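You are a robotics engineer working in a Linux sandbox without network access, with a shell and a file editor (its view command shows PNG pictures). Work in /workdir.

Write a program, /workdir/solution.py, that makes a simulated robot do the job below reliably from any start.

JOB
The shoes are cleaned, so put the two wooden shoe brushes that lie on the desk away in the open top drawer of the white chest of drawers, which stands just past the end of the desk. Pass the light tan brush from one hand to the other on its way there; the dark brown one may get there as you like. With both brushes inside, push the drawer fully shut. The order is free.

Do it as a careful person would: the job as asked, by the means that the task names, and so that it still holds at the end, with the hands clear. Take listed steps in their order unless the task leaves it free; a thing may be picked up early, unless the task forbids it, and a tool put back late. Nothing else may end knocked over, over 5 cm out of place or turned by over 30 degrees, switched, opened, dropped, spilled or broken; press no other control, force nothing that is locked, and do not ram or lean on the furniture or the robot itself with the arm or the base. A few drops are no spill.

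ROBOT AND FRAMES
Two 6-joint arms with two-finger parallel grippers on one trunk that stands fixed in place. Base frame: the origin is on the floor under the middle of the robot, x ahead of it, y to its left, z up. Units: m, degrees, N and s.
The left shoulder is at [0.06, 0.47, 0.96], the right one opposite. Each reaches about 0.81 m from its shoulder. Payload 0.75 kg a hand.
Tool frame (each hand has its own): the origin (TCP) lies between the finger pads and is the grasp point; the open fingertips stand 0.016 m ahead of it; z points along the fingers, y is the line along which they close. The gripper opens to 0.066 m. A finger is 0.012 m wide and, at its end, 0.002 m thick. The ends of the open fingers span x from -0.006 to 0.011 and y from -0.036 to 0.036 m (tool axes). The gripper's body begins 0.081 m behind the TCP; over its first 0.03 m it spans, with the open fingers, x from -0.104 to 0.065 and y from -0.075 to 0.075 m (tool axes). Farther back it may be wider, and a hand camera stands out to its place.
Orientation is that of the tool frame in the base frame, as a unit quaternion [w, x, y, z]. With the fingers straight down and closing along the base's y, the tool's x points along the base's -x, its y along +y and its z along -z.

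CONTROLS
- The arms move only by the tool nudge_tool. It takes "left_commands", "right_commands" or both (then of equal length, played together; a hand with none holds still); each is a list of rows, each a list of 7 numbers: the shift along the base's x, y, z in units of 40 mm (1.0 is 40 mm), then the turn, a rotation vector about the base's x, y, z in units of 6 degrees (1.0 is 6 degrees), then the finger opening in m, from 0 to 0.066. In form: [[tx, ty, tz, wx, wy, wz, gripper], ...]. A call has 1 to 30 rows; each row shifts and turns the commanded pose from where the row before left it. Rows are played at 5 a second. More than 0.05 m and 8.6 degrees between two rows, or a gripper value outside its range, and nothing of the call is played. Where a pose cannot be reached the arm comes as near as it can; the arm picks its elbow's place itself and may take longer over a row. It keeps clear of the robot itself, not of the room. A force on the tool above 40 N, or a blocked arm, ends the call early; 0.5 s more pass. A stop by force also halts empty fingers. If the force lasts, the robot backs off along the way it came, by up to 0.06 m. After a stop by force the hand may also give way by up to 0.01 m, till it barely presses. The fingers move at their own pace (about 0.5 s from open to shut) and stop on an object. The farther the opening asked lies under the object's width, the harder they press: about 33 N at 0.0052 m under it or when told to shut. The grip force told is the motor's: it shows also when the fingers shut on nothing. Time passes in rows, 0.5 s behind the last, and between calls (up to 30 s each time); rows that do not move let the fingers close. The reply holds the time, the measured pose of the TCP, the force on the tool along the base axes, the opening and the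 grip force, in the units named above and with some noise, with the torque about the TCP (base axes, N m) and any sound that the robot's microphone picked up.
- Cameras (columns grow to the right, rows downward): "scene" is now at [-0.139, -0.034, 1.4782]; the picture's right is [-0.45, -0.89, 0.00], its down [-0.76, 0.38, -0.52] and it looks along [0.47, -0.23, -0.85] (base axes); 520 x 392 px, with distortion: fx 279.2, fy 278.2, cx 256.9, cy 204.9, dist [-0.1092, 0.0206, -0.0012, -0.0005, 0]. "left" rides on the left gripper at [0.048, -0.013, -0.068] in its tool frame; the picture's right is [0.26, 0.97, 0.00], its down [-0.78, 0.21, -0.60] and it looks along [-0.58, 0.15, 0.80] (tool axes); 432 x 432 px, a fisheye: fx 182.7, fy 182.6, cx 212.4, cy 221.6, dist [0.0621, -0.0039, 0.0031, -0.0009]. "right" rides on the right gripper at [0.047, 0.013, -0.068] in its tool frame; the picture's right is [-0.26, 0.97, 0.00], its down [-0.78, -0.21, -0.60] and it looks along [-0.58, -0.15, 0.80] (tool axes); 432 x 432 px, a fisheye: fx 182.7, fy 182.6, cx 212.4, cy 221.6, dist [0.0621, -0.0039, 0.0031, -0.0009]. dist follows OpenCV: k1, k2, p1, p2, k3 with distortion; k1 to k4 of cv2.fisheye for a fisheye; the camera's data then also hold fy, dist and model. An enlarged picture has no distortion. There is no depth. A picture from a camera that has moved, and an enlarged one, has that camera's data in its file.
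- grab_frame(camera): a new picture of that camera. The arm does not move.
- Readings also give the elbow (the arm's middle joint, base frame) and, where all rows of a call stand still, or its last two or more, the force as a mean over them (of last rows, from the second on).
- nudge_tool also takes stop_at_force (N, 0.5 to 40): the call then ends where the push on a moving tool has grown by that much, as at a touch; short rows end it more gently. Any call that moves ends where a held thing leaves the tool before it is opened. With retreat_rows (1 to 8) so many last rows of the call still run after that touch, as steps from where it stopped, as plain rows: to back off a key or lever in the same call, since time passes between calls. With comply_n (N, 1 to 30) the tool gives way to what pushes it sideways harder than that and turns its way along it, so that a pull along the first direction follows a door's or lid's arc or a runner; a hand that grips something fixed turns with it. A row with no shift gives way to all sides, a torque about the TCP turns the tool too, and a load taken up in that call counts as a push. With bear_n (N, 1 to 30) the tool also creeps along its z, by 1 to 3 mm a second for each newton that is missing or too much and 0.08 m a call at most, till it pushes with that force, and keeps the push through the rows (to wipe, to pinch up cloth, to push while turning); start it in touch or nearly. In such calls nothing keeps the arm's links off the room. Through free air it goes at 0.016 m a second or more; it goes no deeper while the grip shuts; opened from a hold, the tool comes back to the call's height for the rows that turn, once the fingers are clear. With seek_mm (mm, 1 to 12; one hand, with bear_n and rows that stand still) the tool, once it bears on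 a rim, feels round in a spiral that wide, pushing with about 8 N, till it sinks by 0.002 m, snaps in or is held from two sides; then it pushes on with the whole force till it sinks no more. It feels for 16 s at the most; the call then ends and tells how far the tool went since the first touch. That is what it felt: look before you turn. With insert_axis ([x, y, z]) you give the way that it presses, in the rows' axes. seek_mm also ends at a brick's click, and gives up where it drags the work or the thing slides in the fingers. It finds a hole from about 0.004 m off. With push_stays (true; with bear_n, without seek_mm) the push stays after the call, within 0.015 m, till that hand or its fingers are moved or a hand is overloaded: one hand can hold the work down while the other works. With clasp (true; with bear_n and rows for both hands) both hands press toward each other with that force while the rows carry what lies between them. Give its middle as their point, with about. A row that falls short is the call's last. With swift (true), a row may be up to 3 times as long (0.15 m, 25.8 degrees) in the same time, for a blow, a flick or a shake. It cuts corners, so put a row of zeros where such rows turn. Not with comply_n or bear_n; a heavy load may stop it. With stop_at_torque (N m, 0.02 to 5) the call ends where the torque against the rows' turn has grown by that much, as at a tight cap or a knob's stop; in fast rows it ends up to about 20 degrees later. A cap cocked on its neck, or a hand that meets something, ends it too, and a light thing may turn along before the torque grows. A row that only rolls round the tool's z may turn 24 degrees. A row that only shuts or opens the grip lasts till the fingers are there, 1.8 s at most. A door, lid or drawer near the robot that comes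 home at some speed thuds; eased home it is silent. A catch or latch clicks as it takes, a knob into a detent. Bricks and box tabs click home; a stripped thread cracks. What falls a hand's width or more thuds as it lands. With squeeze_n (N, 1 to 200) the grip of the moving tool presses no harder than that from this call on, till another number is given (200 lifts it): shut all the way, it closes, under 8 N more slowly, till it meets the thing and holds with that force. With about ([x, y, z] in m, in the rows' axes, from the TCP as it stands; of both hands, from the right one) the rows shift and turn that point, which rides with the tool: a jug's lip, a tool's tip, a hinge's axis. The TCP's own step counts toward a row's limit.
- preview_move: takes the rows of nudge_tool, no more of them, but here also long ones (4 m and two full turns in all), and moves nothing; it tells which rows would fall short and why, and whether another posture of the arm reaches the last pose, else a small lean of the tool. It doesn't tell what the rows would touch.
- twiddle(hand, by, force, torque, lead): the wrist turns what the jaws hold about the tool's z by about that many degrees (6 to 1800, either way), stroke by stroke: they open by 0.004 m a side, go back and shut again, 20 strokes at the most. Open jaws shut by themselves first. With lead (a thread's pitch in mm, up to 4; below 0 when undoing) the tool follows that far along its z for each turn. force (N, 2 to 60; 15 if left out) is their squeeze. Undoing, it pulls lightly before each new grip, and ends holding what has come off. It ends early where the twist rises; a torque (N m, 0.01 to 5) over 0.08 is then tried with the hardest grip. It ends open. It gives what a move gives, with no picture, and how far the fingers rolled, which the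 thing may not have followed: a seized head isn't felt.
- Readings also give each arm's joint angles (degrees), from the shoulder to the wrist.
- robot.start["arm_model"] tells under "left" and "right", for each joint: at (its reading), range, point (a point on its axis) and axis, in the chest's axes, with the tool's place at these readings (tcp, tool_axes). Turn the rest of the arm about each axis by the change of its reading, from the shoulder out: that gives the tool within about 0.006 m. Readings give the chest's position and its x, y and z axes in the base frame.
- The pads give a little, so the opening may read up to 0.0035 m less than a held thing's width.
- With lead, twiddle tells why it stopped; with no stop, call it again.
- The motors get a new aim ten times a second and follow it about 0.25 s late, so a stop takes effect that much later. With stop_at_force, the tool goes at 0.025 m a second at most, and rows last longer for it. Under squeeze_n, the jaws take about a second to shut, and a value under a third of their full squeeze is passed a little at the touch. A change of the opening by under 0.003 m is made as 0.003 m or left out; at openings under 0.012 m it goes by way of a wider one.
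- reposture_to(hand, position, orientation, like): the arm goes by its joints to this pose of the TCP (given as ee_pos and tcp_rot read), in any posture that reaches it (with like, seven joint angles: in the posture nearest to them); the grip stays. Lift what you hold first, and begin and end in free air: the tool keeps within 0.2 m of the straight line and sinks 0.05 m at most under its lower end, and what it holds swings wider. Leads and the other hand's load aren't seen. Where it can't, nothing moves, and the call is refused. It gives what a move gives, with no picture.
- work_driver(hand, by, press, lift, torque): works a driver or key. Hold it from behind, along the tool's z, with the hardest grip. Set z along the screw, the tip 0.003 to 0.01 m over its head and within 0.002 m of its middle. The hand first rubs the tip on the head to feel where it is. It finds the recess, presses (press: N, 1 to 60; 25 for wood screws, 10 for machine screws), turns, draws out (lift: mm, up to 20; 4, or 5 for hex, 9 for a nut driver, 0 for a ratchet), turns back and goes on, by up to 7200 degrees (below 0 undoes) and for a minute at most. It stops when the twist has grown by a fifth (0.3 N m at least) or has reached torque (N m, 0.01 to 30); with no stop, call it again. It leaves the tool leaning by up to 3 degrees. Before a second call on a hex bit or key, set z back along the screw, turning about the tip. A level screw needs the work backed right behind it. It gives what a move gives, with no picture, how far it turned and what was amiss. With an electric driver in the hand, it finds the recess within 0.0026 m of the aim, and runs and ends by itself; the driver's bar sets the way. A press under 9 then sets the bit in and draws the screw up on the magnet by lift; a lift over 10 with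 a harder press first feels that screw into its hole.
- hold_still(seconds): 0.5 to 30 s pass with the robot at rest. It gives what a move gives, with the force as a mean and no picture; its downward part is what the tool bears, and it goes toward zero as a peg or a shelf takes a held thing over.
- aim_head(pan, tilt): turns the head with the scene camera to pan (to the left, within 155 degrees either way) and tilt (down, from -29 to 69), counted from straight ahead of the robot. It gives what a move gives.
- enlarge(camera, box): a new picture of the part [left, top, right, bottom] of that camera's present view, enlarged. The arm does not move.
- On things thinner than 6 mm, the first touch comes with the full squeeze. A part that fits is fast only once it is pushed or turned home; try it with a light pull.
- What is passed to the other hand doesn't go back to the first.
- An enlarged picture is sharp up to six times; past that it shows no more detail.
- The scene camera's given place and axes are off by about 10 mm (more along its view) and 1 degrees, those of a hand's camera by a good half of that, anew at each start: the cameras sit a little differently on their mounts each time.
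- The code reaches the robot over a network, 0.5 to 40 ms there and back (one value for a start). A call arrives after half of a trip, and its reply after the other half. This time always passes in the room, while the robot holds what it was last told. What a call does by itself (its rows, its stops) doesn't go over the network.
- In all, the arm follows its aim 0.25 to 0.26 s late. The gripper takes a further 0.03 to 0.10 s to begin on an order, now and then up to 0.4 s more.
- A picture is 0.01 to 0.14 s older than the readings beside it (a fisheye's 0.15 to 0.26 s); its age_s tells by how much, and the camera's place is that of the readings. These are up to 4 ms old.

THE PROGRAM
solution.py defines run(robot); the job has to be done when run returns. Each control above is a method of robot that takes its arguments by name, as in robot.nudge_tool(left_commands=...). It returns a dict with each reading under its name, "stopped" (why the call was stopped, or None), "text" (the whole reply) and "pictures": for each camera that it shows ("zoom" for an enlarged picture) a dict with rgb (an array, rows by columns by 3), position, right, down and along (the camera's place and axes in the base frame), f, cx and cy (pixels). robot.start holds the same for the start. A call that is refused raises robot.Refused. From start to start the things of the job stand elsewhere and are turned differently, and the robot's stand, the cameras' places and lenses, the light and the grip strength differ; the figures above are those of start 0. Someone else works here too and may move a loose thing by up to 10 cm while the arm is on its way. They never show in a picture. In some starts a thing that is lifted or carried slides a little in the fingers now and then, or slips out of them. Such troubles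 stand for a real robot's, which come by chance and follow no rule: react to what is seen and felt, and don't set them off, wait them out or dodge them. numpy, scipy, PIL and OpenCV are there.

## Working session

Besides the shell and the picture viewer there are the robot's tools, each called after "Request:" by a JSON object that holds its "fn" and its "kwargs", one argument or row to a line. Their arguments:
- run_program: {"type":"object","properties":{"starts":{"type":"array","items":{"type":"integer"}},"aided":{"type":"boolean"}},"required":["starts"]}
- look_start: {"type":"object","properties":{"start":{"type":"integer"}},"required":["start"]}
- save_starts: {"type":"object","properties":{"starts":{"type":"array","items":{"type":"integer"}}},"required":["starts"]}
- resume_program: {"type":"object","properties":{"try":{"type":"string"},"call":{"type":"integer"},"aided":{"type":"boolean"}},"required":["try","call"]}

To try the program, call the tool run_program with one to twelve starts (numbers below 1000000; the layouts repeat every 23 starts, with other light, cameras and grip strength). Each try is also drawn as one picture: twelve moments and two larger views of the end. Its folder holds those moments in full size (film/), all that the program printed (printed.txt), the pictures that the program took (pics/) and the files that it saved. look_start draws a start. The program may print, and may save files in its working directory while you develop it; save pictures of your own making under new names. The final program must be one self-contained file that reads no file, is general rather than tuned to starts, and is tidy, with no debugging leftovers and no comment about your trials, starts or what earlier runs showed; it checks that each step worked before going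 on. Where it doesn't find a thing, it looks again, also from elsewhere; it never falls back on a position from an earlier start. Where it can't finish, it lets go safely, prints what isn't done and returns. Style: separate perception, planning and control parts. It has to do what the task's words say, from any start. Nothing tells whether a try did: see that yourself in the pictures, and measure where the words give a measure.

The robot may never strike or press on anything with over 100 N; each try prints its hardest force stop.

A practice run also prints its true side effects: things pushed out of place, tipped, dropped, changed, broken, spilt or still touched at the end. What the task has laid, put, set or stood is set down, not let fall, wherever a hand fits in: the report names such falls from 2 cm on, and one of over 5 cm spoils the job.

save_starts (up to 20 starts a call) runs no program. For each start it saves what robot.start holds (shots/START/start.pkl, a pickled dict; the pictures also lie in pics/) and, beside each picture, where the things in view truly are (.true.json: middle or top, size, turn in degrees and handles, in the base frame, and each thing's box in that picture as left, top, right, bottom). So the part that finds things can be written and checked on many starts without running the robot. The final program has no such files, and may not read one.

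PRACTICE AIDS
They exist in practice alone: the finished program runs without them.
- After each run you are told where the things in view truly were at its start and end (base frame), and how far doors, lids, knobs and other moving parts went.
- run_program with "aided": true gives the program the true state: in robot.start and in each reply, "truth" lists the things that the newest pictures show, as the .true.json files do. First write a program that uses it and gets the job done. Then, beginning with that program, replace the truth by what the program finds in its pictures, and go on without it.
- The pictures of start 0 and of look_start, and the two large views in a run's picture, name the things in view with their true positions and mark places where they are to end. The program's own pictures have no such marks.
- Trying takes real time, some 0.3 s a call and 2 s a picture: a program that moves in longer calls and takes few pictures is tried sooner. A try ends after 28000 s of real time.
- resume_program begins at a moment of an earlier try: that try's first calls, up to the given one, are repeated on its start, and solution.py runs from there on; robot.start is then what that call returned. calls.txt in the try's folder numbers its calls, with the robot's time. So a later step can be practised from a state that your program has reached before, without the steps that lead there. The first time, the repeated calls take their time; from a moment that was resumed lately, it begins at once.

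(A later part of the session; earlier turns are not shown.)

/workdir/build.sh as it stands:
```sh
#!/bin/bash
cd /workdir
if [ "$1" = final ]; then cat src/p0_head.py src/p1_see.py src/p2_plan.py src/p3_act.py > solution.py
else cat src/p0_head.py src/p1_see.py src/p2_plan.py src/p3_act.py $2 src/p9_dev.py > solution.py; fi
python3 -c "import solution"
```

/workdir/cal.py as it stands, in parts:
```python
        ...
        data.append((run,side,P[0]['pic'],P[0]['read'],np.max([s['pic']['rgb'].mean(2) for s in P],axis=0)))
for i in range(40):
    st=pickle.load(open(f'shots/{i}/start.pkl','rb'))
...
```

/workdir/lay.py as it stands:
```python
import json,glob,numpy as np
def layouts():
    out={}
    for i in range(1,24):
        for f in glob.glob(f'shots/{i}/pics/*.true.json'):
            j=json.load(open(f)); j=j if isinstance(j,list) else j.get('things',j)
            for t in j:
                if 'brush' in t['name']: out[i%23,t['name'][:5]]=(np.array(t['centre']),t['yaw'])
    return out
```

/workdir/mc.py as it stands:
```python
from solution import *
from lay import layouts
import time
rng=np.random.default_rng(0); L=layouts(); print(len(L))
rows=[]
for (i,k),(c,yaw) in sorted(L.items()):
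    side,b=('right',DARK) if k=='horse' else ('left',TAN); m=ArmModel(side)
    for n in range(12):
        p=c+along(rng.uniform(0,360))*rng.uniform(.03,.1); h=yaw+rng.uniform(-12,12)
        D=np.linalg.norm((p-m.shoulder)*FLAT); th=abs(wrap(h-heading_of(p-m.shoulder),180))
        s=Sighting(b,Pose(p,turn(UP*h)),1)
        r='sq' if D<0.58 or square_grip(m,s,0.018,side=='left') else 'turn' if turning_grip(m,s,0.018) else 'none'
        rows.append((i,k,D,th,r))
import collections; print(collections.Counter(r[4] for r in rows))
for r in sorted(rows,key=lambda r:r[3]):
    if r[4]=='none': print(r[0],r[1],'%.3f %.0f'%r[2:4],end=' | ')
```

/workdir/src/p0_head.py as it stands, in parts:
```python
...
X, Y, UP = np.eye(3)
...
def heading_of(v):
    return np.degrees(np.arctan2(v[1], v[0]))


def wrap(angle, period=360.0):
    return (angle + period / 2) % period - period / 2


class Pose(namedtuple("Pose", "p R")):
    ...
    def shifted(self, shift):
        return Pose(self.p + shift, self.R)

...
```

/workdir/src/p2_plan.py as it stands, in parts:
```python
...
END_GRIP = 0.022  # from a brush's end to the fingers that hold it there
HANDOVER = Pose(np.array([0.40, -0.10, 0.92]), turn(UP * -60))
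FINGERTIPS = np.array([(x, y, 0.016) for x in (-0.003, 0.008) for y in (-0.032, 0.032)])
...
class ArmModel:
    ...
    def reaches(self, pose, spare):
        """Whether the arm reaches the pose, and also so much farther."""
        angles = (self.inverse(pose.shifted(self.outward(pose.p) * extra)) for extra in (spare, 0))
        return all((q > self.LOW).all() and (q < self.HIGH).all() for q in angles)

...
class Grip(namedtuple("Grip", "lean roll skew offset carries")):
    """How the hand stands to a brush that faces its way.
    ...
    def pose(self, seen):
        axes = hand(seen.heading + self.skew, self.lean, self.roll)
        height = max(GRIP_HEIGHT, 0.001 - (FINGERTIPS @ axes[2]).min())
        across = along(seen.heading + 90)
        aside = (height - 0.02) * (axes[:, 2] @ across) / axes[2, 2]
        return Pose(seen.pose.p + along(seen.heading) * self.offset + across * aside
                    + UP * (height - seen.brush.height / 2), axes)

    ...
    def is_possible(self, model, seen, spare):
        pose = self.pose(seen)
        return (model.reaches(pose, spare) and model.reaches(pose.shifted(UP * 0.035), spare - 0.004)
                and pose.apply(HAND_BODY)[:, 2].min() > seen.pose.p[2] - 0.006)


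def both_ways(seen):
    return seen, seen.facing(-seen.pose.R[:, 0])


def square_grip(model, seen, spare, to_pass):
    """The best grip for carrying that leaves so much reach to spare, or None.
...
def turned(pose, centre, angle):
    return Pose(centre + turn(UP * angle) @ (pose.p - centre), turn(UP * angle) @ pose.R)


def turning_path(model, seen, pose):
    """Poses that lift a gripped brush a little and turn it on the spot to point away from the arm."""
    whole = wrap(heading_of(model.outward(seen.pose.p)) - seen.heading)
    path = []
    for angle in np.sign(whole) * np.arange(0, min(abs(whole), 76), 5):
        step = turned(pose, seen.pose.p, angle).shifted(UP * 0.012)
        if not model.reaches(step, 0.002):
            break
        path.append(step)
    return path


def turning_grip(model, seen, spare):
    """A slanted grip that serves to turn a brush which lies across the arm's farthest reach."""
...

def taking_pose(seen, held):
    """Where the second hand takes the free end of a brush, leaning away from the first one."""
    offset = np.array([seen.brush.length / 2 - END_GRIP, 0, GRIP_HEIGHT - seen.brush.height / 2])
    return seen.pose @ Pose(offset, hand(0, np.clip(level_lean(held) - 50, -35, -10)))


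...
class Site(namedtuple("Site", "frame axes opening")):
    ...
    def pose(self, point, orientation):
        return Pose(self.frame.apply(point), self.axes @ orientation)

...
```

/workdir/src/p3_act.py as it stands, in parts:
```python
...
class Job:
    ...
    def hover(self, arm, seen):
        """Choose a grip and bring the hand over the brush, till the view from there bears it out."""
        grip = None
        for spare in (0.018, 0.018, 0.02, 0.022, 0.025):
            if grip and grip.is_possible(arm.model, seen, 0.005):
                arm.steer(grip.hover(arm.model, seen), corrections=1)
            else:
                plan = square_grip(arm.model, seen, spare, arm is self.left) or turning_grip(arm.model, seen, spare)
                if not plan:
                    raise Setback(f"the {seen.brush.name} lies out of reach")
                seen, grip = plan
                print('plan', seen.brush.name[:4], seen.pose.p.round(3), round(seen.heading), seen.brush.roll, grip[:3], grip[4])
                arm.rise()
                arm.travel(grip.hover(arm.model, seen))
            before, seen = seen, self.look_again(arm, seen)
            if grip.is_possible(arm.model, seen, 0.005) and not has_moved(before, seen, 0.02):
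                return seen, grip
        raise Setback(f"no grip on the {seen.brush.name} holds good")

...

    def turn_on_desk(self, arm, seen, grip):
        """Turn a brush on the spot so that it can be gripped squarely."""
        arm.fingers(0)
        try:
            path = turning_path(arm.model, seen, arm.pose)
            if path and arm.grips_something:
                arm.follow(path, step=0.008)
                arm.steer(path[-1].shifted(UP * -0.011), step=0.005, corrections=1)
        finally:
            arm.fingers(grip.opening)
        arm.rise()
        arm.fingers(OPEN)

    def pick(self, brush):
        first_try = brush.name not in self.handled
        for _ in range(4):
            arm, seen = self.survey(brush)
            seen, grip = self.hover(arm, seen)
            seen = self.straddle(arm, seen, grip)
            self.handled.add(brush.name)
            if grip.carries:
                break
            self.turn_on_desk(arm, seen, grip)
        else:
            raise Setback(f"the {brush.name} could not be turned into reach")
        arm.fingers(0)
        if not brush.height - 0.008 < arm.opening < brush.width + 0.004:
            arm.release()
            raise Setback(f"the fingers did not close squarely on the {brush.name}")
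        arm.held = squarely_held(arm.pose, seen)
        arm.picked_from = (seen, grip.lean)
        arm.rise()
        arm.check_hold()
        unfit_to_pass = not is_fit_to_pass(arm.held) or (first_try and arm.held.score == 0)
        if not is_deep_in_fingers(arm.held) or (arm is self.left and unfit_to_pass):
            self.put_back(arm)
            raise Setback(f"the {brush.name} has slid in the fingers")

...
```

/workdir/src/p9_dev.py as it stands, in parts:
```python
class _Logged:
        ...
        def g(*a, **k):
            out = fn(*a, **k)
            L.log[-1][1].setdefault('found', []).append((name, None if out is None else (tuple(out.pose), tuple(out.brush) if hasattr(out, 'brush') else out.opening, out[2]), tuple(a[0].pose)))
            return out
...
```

```bash
cd /workdir && python3 - <<'EOF'
p='src/p2_plan.py'; s=open(p).read()
old=s[s.index("def turning_path("):s.index("def taking_pose(")]
new='''def fetching_path(model, seen, pose):
    """Poses that lift a gripped brush a little, draw it nearer and turn it to point away from the arm."""
    middle, outward = seen.pose.p, model.outward(seen.pose.p)
    pull = max((middle - model.shoulder) @ outward - EASY_REACH, 0)
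    angle = np.clip(wrap(heading_of(outward) - seen.heading), -75, 75)
    steps = (turned(pose, middle, angle * share).shifted(UP * 0.012 - X * pull * share)
             for share in np.linspace(0, 1, 16))
    return list(itertools.takewhile(lambda step: model.reaches(step, 0.002), steps))


def fetching_grip(model, seen, spare, end_grip):
    """A slanted grip, end_grip from the brush's end, that serves to fetch it from the farthest reach."""
    slants = itertools.product(range(-45, 46, 5), range(-20, 21, 5), range(20, 51, 5))
    for roll, skew, lean in sorted(slants, key=lambda s: s[0]**2 + 1.3 * s[1]**2 + 0.2 * (s[2] - 35)**2):
        grip = Grip(lean, roll, skew, end_grip - seen.brush.length / 2, False)
        for facing in both_ways(seen):
            if grip.is_possible(model, facing, spare) and len(fetching_path(model, facing, grip.pose(facing))) > 5:
                return facing, grip
    return None


def choose_grip(model, seen, spare, to_pass):
    return (square_grip(model, seen, spare, to_pass) or fetching_grip(model, seen, spare, 0.025)
            or fetching_grip(model, seen, spare - 0.006, 0.018) or fetching_grip(model, seen, 0.006, 0.014))


'''
s=s.replace(old,new)
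s=s.replace('''HANDOVER = Pose''','''EASY_REACH = 0.65  # from the shoulder to a brush's middle, measured level
HANDOVER = Pose''',1)
open(p,'w').write(s)
p='src/p3_act.py'; s=open(p).read()
s=s.replace("square_grip(arm.model, seen, spare, arm is self.left) or turning_grip(arm.model, seen, spare)","choose_grip(arm.model, seen, spare, arm is self.left)")
s=s.replace("turning_path(","fetching_path(").replace("turn_on_desk","fetch").replace("Turn a brush on the spot so that it can be gripped squarely.","Draw a far brush nearer and turn it, so that it can be gripped squarely.").replace("could not be turned into reach","could not be fetched into reach")
open(p,'w').write(s)
p='mc.py'; s=open(p).read()
s=s.replace("r='sq' if D<0.58 or square_grip(m,s,0.018,side=='left') else 'turn' if turning_grip(m,s,0.018) else 'none'","g=D<0.6 or choose_grip(m,s,0.018,side=='left'); r='none' if not g else 'sq' if g is True or g[1].carries else 'f%.3f'%(g[1].offset+b.length/2)").replace("range(12)","range(40)")
open(p,'w').write(s)
EOF
./build.sh; time python3 mc.py
```

```text
46Traceback (most recent call last):
  File "/workdir/mc.py", line 12, in <module>
    g=D<0.6 or choose_grip(m,s,0.018,side=='left'); r='none' if not g else 'sq' if g is True or g[1].carries else 'f%.3f'%(g[1].offset+b.length/2)
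                                                                                                ~^^^
IndexError: invalid index to scalar variable.

real	0m0.431s
user	0m0.564s
sys	0m0.061s
```

```bash
cd /workdir && sed -i 's/g=D<0.6 or/g=bool(D<0.6) or/' mc.py && time python3 mc.py
```

```text
46
Counter({'sq': 1527, 'f0.025': 285, 'none': 11, 'f0.018': 9, 'f0.014': 8})
8 crepe 0.779 8 | 8 crepe 0.800 17 | 8 crepe 0.802 23 | 8 crepe 0.794 25 | 8 crepe 0.795 30 | 14 crepe 0.772 79 | 19 crepe 0.763 79 | 14 crepe 0.755 81 | 19 crepe 0.765 84 | 19 crepe 0.756 86 | 19 crepe 0.766 88 | 
real	0m54.350s
user	0m54.503s
sys	0m0.040s
```

```bash
cd /workdir && python3 show.py 020_start50 28 40 | cut -c1-150
```

```text
28 travel<hover<pick r n18 d[23 54 -93] p[691 -329 836] o65.9 g0 F[6 2 5] q[51 -33 55 65]
30 look<look_again<hover find_lying dark r0 [797 -329 764] h-33 pitch1 s0.90 T[790 -321 768] -29
31 rise<hover<pick r n4 d[-2 -2 93] p[686 -332 895] o65.9 g0 F[-2 -2 -8] q[45 -30 66 58]
32 travel<hover<pick r n13 d[71 10 -80] p[760 -318 847] o65.9 g0 F[5 2 4] q[55 -19 20 70]
34 look<look_again<hover find_lying dark r0 [791 -323 764] h-32 pitch-2 s0.95 T[790 -321 768] -29
35 steer<straddle<pick r n2 d[-4 5 -29] p[757 -315 817] o65.9 g0 F[6 1 5] q[56 -20 15 71]
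37 look<look_again<straddle find_lying dark r0 [792 -325 764] h-32 pitch-2 s0.96 T[790 -321 768] -29
38 fingers<straddle<pick r n2 d[0 0 0] p[756 -314 816] o60.2 g0 F[6 1 4] q[57 -21 15 72]
39 steer<straddle<pick r n4 d[0 -1 -37] p[754 -314 781] o59.8 g0 F[-22 -8 14] q[56 -23 12 74]
40 steer<straddle<pick r n1 d[2 -2 -2] p[757 -313 781] o59.8 g0 F[-20 -7 10] q[55 -22 12 73]
```

```bash
cd /workdir && python3 show.py 020_start50 41 54 | cut -c1-150
```

```text
42 look<straddle<pick find_near dark r0 [792 -326 764] h-32 pitch-2 s0.94 T[790 -321 768] -29
43 fingers<turn_on_desk<pick r n2 d[0 0 0] p[761 -314 787] o43.2 g30 F[-7 -3 10] q[54 -24 12 74]
44 turn_on_desk<pick r n3 d[0 2 17] p[760 -315 788] o42.2 g28 F[14 6 -4] q[55 -25 12 76]
45 steer<turn_on_desk<pick r n1 d[1 1 0] p[760 -314 788] o42.2 g28 F[16 7 0] q[55 -25 12 75]
46 fingers<turn_on_desk<pick r n2 d[0 0 0] p[759 -314 787] o60.5 g0 F[9 4 -2] q[55 -24 12 74]
47 rise<turn_on_desk<pick r n6 d[-3 -1 132] p[755 -317 890] o60.5 g0 F[-2 -1 -8] q[53 -12 26 62]
48 fingers<turn_on_desk<pick r n2 d[0 0 0] p[755 -317 890] o65.9 g0 F[0 -1 -9] q[53 -12 27 61]
49 travel<survey<pick r n17 d[-41 -25 0] p[716 -338 912] o65.9 g0 F[-21 -3 -5] q[40 0 59 0]
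51 look<survey<pick find_lying dark r0 [803 -317 758] h-28 pitch0 s0.94 T[796 -318 768] -24
52 fingers<release<recover r n2 d[0 0 0] p[716 -338 913] o65.9 g0 F[-18 -3 -4] q[40 0 59 0]
53 fingers<release<recover l n2 d[0 0 0] p[360 520 1056] o65.9 g0 F[2 0 -1] q[102 1 89 -10]
54 travel<survey<pick r n2 d[1 5 0] p[717 -335 919] o65.9 g0 F[-29 -6 -5] q[39 0 60 0]
```

Request:
{"fn": "resume_program", "kwargs": {
  "try": "020_start50",
  "call": 31,
  "aided": true
}}

```text
start 50: the program ran to its end; ended at 239 s after 150 calls; force stops 0; side effects: lint roller tipped; lint roller was pushed out of place; picture: runs/021_start50/film.png
truly, at the start (base frame, m): horsehair buffing brush middle [0.714, -0.345, 0.768], turned -30.0 degrees; top chest drawer inside top [0.11, -0.851, 0.692], turned 180.0 degrees; crepe suede brush middle [0.731, 0.541, 0.766], turned -133.0 degrees; top chest drawer middle [0.11, -0.791, 0.723], slid to 0.2 (shut 0.0, open 0.343)
truly, at the end (base frame, m): horsehair buffing brush middle [0.828, -0.277, 0.768], turned -42.0 degrees; top chest drawer inside top [0.11, -0.823, 0.692], turned 180.0 degrees; crepe suede brush middle [0.316, -0.731, 0.708], turned -180.0 degrees; top chest drawer middle [0.11, -0.763, 0.723], slid to 0.2276 (shut 0.0, open 0.343)
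truly, parts that move: top chest drawer slides from 0 (shut) to 343 (open) mm: 200 at the start, 200 to 227.6 on the way, 227.6 at the end; desk lamp switch slides from 0 (shut) to 2 (open) mm: -0 at the start, -0 to -0 on the way, -0 at the end; lint roller drum turns from 0 (shut) to 360 (open) degrees: 0 at the start, -5.3 to 0 on the way, -5.3 at the end; second chest drawer slides from 0 (shut) to 343 (open) mm: 0 at the start, 0 to 0 on the way, 0 at the end
plan dark [ 0.793 -0.317  0.762] -32 0 (30, 40, 0) False
Setback: stopped in row 1 (right hand): the held thing left the tool; the commanded pose is now the measured one
plan dark [ 0.811 -0.295  0.76 ] -43 0 (30, 45, 10) False
Setback: the dark brown brush lies out of reach
Setback: the dark brown brush lies out of reach
Setback: the dark brown brush lies out of reach
Setback: the dark brown brush lies out of reach
Setback: the dark brown brush lies out of reach
Setback: the dark brown brush lies out of reach
Setback: the dark brown brush lies out of reach
plan ligh [0.748 0.544 0.769] 44 0 (45, 0, 0) True
Not done: the dark brown brush is not in the drawer; the drawer is not shut.
```

```bash
cd /workdir && wc -l src/*.py && cat src/p2_plan.py
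```

```text
   74 src/p0_head.py
  518 src/p1_see.py
  262 src/p2_plan.py
  559 src/p3_act.py
   30 src/p9_dev.py
   18 src/x_resume.py
   31 src/x_tumble.py
 1492 total

# =============================================================================
# Planning
# =============================================================================
OPEN = 0.066
CARRY_Z = 0.93
GRIP_HEIGHT = 0.023  # of the TCP over the underside of a brush
END_GRIP = 0.022  # from a brush's end to the fingers that hold it there
EASY_REACH = 0.65  # from the shoulder to a brush's middle, measured level
HANDOVER = Pose(np.array([0.40, -0.10, 0.92]), turn(UP * -60))
FINGERTIPS = np.array([(x, y, 0.016) for x in (-0.003, 0.008) for y in (-0.032, 0.032)])
HAND_BODY = np.array([(0.035, -0.075, -0.081), (0.035, 0.075, -0.081), (0.062, -0.03, -0.062),
                      (0.062, 0.03, -0.062), (-0.112, 0.0, -0.095)])


class ArmModel:
    """Kinematics of one arm: shoulder yaw and pitch, elbow, and a roll-pitch-roll wrist."""

    UPPER, FORE, WRIST, CRANK = 0.3059, 0.3, 0.1997, 11.31
    LOW = np.array([-170, -100, 14, -115, 12, -165])
    HIGH = np.array([170, 69, 170, 115, 123, 165])

    def __init__(self, side):
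        self.shoulder = np.array([0.06, 0.47 if side == "left" else -0.47, 0.96])
        self.home = Pose(self.shoulder + [0.30, 0.05 if side == "left" else 0.0, 0.09], hand(0))

    def forward(self, q):
        upper = turn(UP * q[0]) @ turn(Y * (q[1] + self.CRANK))
        fore = turn(UP * q[0]) @ turn(Y * (q[1] + q[2]))
        tool = fore @ turn(UP * q[3]) @ turn(Y * q[4]) @ turn(UP * q[5])
        return Pose(self.shoulder + (upper * self.UPPER + fore * self.FORE + tool * self.WRIST) @ UP, tool)

    def inverse(self, pose):
        """Joint angles for a pose, or those of the stretched arm that comes nearest to it."""
        wrist = pose.p - pose.R[:, 2] * self.WRIST - self.shoulder
        cosine = (wrist @ wrist - self.UPPER**2 - self.FORE**2) / (2 * self.UPPER * self.FORE)
        bend = np.arccos(np.clip(cosine, -1, 1))
        pitch = (np.arctan2(np.hypot(*wrist[:2]), wrist[2])
                 - np.arctan2(self.FORE * np.sin(bend), self.UPPER + self.FORE * np.cos(bend)))
        yaw, pitch, bend = heading_of(wrist), np.degrees(pitch), np.degrees(bend)
        rest = (turn(UP * yaw) @ turn(Y * (pitch + bend))).T @ pose.R
        return np.array([yaw, pitch - self.CRANK, bend + self.CRANK, heading_of(rest[:, 2]),
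                         np.degrees(np.arccos(np.clip(rest[2, 2], -1, 1))),
                         np.degrees(np.arctan2(rest[2, 1], -rest[2, 0]))])

    def reaches(self, pose, spare):
        """Whether the arm reaches the pose, and also so much farther."""
        angles = (self.inverse(pose.shifted(self.outward(pose.p) * extra)) for extra in (spare, 0))
        return all((q > self.LOW).all() and (q < self.HIGH).all() for q in angles)

    def outward(self, point):
        return unit((point - self.shoulder) * FLAT)

    def drawn_in(self, pose):
        """The pose, moved towards the shoulder as far as the arm's length asks."""
        for _ in range(60):
            if self.inverse(pose)[2] > 34:
                break
            pose = pose.shifted(-0.005 * self.outward(pose.p))
        return pose

    def path(self, start, goal):
        """Poses along an even motion of the joints, kept from sagging between its ends."""
        q0, q1 = self.inverse(start), self.inverse(goal)
        shares = np.linspace(0, 1, 3 + int(np.abs(q1 - q0).max() / 4))[1:-1]
        poses = [self.forward(q0 + (q1 - q0) * share) for share in shares]
        lowest = min(start.p[2], goal.p[2])
        return [pose.at_height(max(pose.p[2], lowest)) for pose in poses] + [goal]


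def survey_pose(model, point):
    """A pose from which the hand camera looks down on a point of the desk."""
    outward = model.outward(point)
    for lean in (15, 22, 30):
        pose = Pose(point - 0.06 * outward, hand(heading_of(outward), lean)).at_height(CARRY_Z)
        if model.reaches(pose, 0.012):
            break
    return model.drawn_in(pose)


# ---- grips ------------------------------------------------------------------

class Grip(namedtuple("Grip", "lean roll skew offset carries")):
    """How the hand stands to a brush that faces its way.

    offset runs from the brush's middle, and carries tells that the grip is square enough for that.
    """

    @property
    def opening(self):
        return OPEN if abs(self.roll) <= 10 else 0.06

    def pose(self, seen):
        axes = hand(seen.heading + self.skew, self.lean, self.roll)
        height = max(GRIP_HEIGHT, 0.001 - (FINGERTIPS @ axes[2]).min())
        across = along(seen.heading + 90)
        aside = (height - 0.02) * (axes[:, 2] @ across) / axes[2, 2]
        return Pose(seen.pose.p + along(seen.heading) * self.offset + across * aside
                    + UP * (height - seen.brush.height / 2), axes)

    def hover(self, model, seen):
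        return model.drawn_in(self.pose(seen).shifted(UP * 0.07))

    def is_possible(self, model, seen, spare):
        pose = self.pose(seen)
        return (model.reaches(pose, spare) and model.reaches(pose.shifted(UP * 0.035), spare - 0.004)
                and pose.apply(HAND_BODY)[:, 2].min() > seen.pose.p[2] - 0.006)


def both_ways(seen):
    return seen, seen.facing(-seen.pose.R[:, 0])


def square_grip(model, seen, spare, to_pass):
    """The best grip for carrying that leaves so much reach to spare, or None.

    A grip is returned behind the sighting of the brush as it faces the hand's way.
    """
    end = END_GRIP - seen.brush.length / 2
    stances = ([(lean, end, abs(lean - 40)) for lean in range(15, 50, 5)] if to_pass else
               [(lean, 0.0 if lean <= 10 else -0.015 if lean <= 20 else -0.03, lean) for lean in range(0, 50, 5)])
    options = []
    for facing, (lean, offset, cost), roll, skew in itertools.product(both_ways(seen), stances, *[(0, 5, -5)] * 2):
        grip = Grip(lean, roll, skew, offset, True)
        if grip.is_possible(model, facing, spare):
            q = model.inverse(grip.pose(facing))
            cost += 3 * abs(roll) + 2 * abs(skew) + 0.1 * abs(q[5]) + 0.8 * max(0, 52 - q[2]) + 2 * max(0, 22 - q[4])
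            options.append((cost, facing, grip))
    return min(options, key=lambda option: option[0])[1:] if options else None


def turned(pose, centre, angle):
    return Pose(centre + turn(UP * angle) @ (pose.p - centre), turn(UP * angle) @ pose.R)


def fetching_path(model, seen, pose):
    """Poses that lift a gripped brush a little, draw it nearer and turn it to point away from the arm."""
    middle, outward = seen.pose.p, model.outward(seen.pose.p)
    pull = max((middle - model.shoulder) @ outward - EASY_REACH, 0)
    angle = np.clip(wrap(heading_of(outward) - seen.heading), -75, 75)
    steps = (turned(pose, middle, angle * share).shifted(UP * 0.012 - X * pull * share)
             for share in np.linspace(0, 1, 16))
    return list(itertools.takewhile(lambda step: model.reaches(step, 0.002), steps))


def fetching_grip(model, seen, spare, end_grip):
    """A slanted grip, end_grip from the brush's end, that serves to fetch it from the farthest reach."""
    slants = itertools.product(range(-45, 46, 5), range(-20, 21, 5), range(20, 51, 5))
    for roll, skew, lean in sorted(slants, key=lambda s: s[0]**2 + 1.3 * s[1]**2 + 0.2 * (s[2] - 35)**2):
        grip = Grip(lean, roll, skew, end_grip - seen.brush.length / 2, False)
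        for facing in both_ways(seen):
            if grip.is_possible(model, facing, spare) and len(fetching_path(model, facing, grip.pose(facing))) > 5:
                return facing, grip
    return None


def choose_grip(model, seen, spare, to_pass):
    return (square_grip(model, seen, spare, to_pass) or fetching_grip(model, seen, spare, 0.025)
            or fetching_grip(model, seen, spare - 0.006, 0.018) or fetching_grip(model, seen, 0.006, 0.014))


def taking_pose(seen, held):
    """Where the second hand takes the free end of a brush, leaning away from the first one."""
    offset = np.array([seen.brush.length / 2 - END_GRIP, 0, GRIP_HEIGHT - seen.brush.height / 2])
    return seen.pose @ Pose(offset, hand(0, np.clip(level_lean(held) - 50, -35, -10)))


# ---- a brush in the hand ----------------------------------------------------

def squarely_held(tool, seen):
    """The brush in the tool frame once the fingers have closed on it and lined it up."""
    local = tool.inverse() @ seen.pose
    lean = level_lean(seen._replace(pose=local))
    return seen._replace(pose=Pose(local.p * (1, 0, 1), hand(0, lean).T))


def level_lean(held):
    """The hand's lean at which the held brush lies level."""
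    forward = held.pose.R[:, 0]
    return np.degrees(np.arctan2(forward[2], -forward[0]))


def is_deep_in_fingers(held):
    return held.pose.inverse().apply(UP * 0.016)[2] < held.brush.height / 2 - 0.008


def is_fit_to_pass(held):
    """Whether enough of the brush stands out ahead of the fingers, and not too steeply."""
    return held.pose.inverse().p[0] < -0.02 and 10 < level_lean(held) < 68


def offering_pose(held):
    axes = HANDOVER.R @ hand(0, np.clip(level_lean(held), 38, 47))
    return Pose(HANDOVER.p - axes @ held.pose.p, axes)


def laying_path(held, spot, axes, lean):
    """Tool poses that lay the held brush flat with its middle at the pose spot.

    A brush that hangs aslant lands with its low end first and then swivels in the fingers.
    """
    pitch = np.clip(level_lean(held) - lean, -90, 90)
    tcp = held.pose.inverse().p
    tcp[2] = max(tcp[2], 0.02 - held.brush.height / 2)
    toe = np.array([np.sign(pitch) * held.brush.length, 0, -held.brush.height]) / 2
    return [Pose(spot.apply(toe + turn(Y * angle) @ (tcp - toe)), axes @ hand(0, lean))
            for angle in np.linspace(pitch, 0, 2 + int(abs(pitch) / 8))]


def laying_path_from(tool, held, spot, axes, lean):
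    """The laying path of a brush that hangs so steeply that it touches down with the tool here."""
    heavy_end = -np.sign(held.pose.inverse().p[0])
    paths = [laying_path(held.swung(heavy_end * angle), spot, axes, lean) for angle in range(0, 90, 5)]
    path = min(paths, key=lambda poses: abs(poses[0].p[2] - tool.p[2]))
    return [pose.shifted((tool.p - path[0].p) * FLAT) for pose in path]


# ---- the drawer -------------------------------------------------------------

class Site(namedtuple("Site", "frame axes opening")):
    """The chest as the arm has to aim at it.

    The hand truly points a few degrees off its reading, so places are taken in a level frame
    and orientations from the axes that the hand camera saw.
    """

    def pose(self, point, orientation):
        return Pose(self.frame.apply(point), self.axes @ orientation)

    def place_of(self, point):
        return self.frame.inverse().apply(point)

    def expected_from(self, tool):
        return Chest(Pose(tool.p - self.axes @ self.place_of(tool.p), self.axes), self.opening, 0)

    def corrected(self, chest, tool):
        origin = tool.p - self.frame.R @ chest.pose.inverse().apply(tool.p)
        return Site(Pose(origin, self.frame.R), chest.pose.R, chest.opening)

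    @property
    def gap_y(self):
        """Midway between the chest's top and the drawer's front."""
        return (TOP_EDGE + self.opening - FRONT_THICK) / 2 - 0.002

    def lookout(self, x):
        return self.pose((x, self.gap_y, 0.95), hand(0))

    def holds(self, point):
        x, y, _ = self.place_of(point)
        return abs(x) < BOX_HALF + 0.02 and -0.15 < y < self.opening

    def extra_pull(self):
        """How far to draw the drawer out so that the hand fits in, short of the robot's stand."""
        face_y = self.frame.apply(Y * self.opening)[1]
        return min(0.23 - self.opening, -0.61 - face_y)


def free_slot(taken):
    """The x of a place in the drawer that keeps clear of the x of the brushes in it."""
    slots = (0.21, 0.05, 0.0, 0.25, -0.05)
    return max(slots, key=lambda x: min([0.145] + [abs(x - other) for other in taken]))
```

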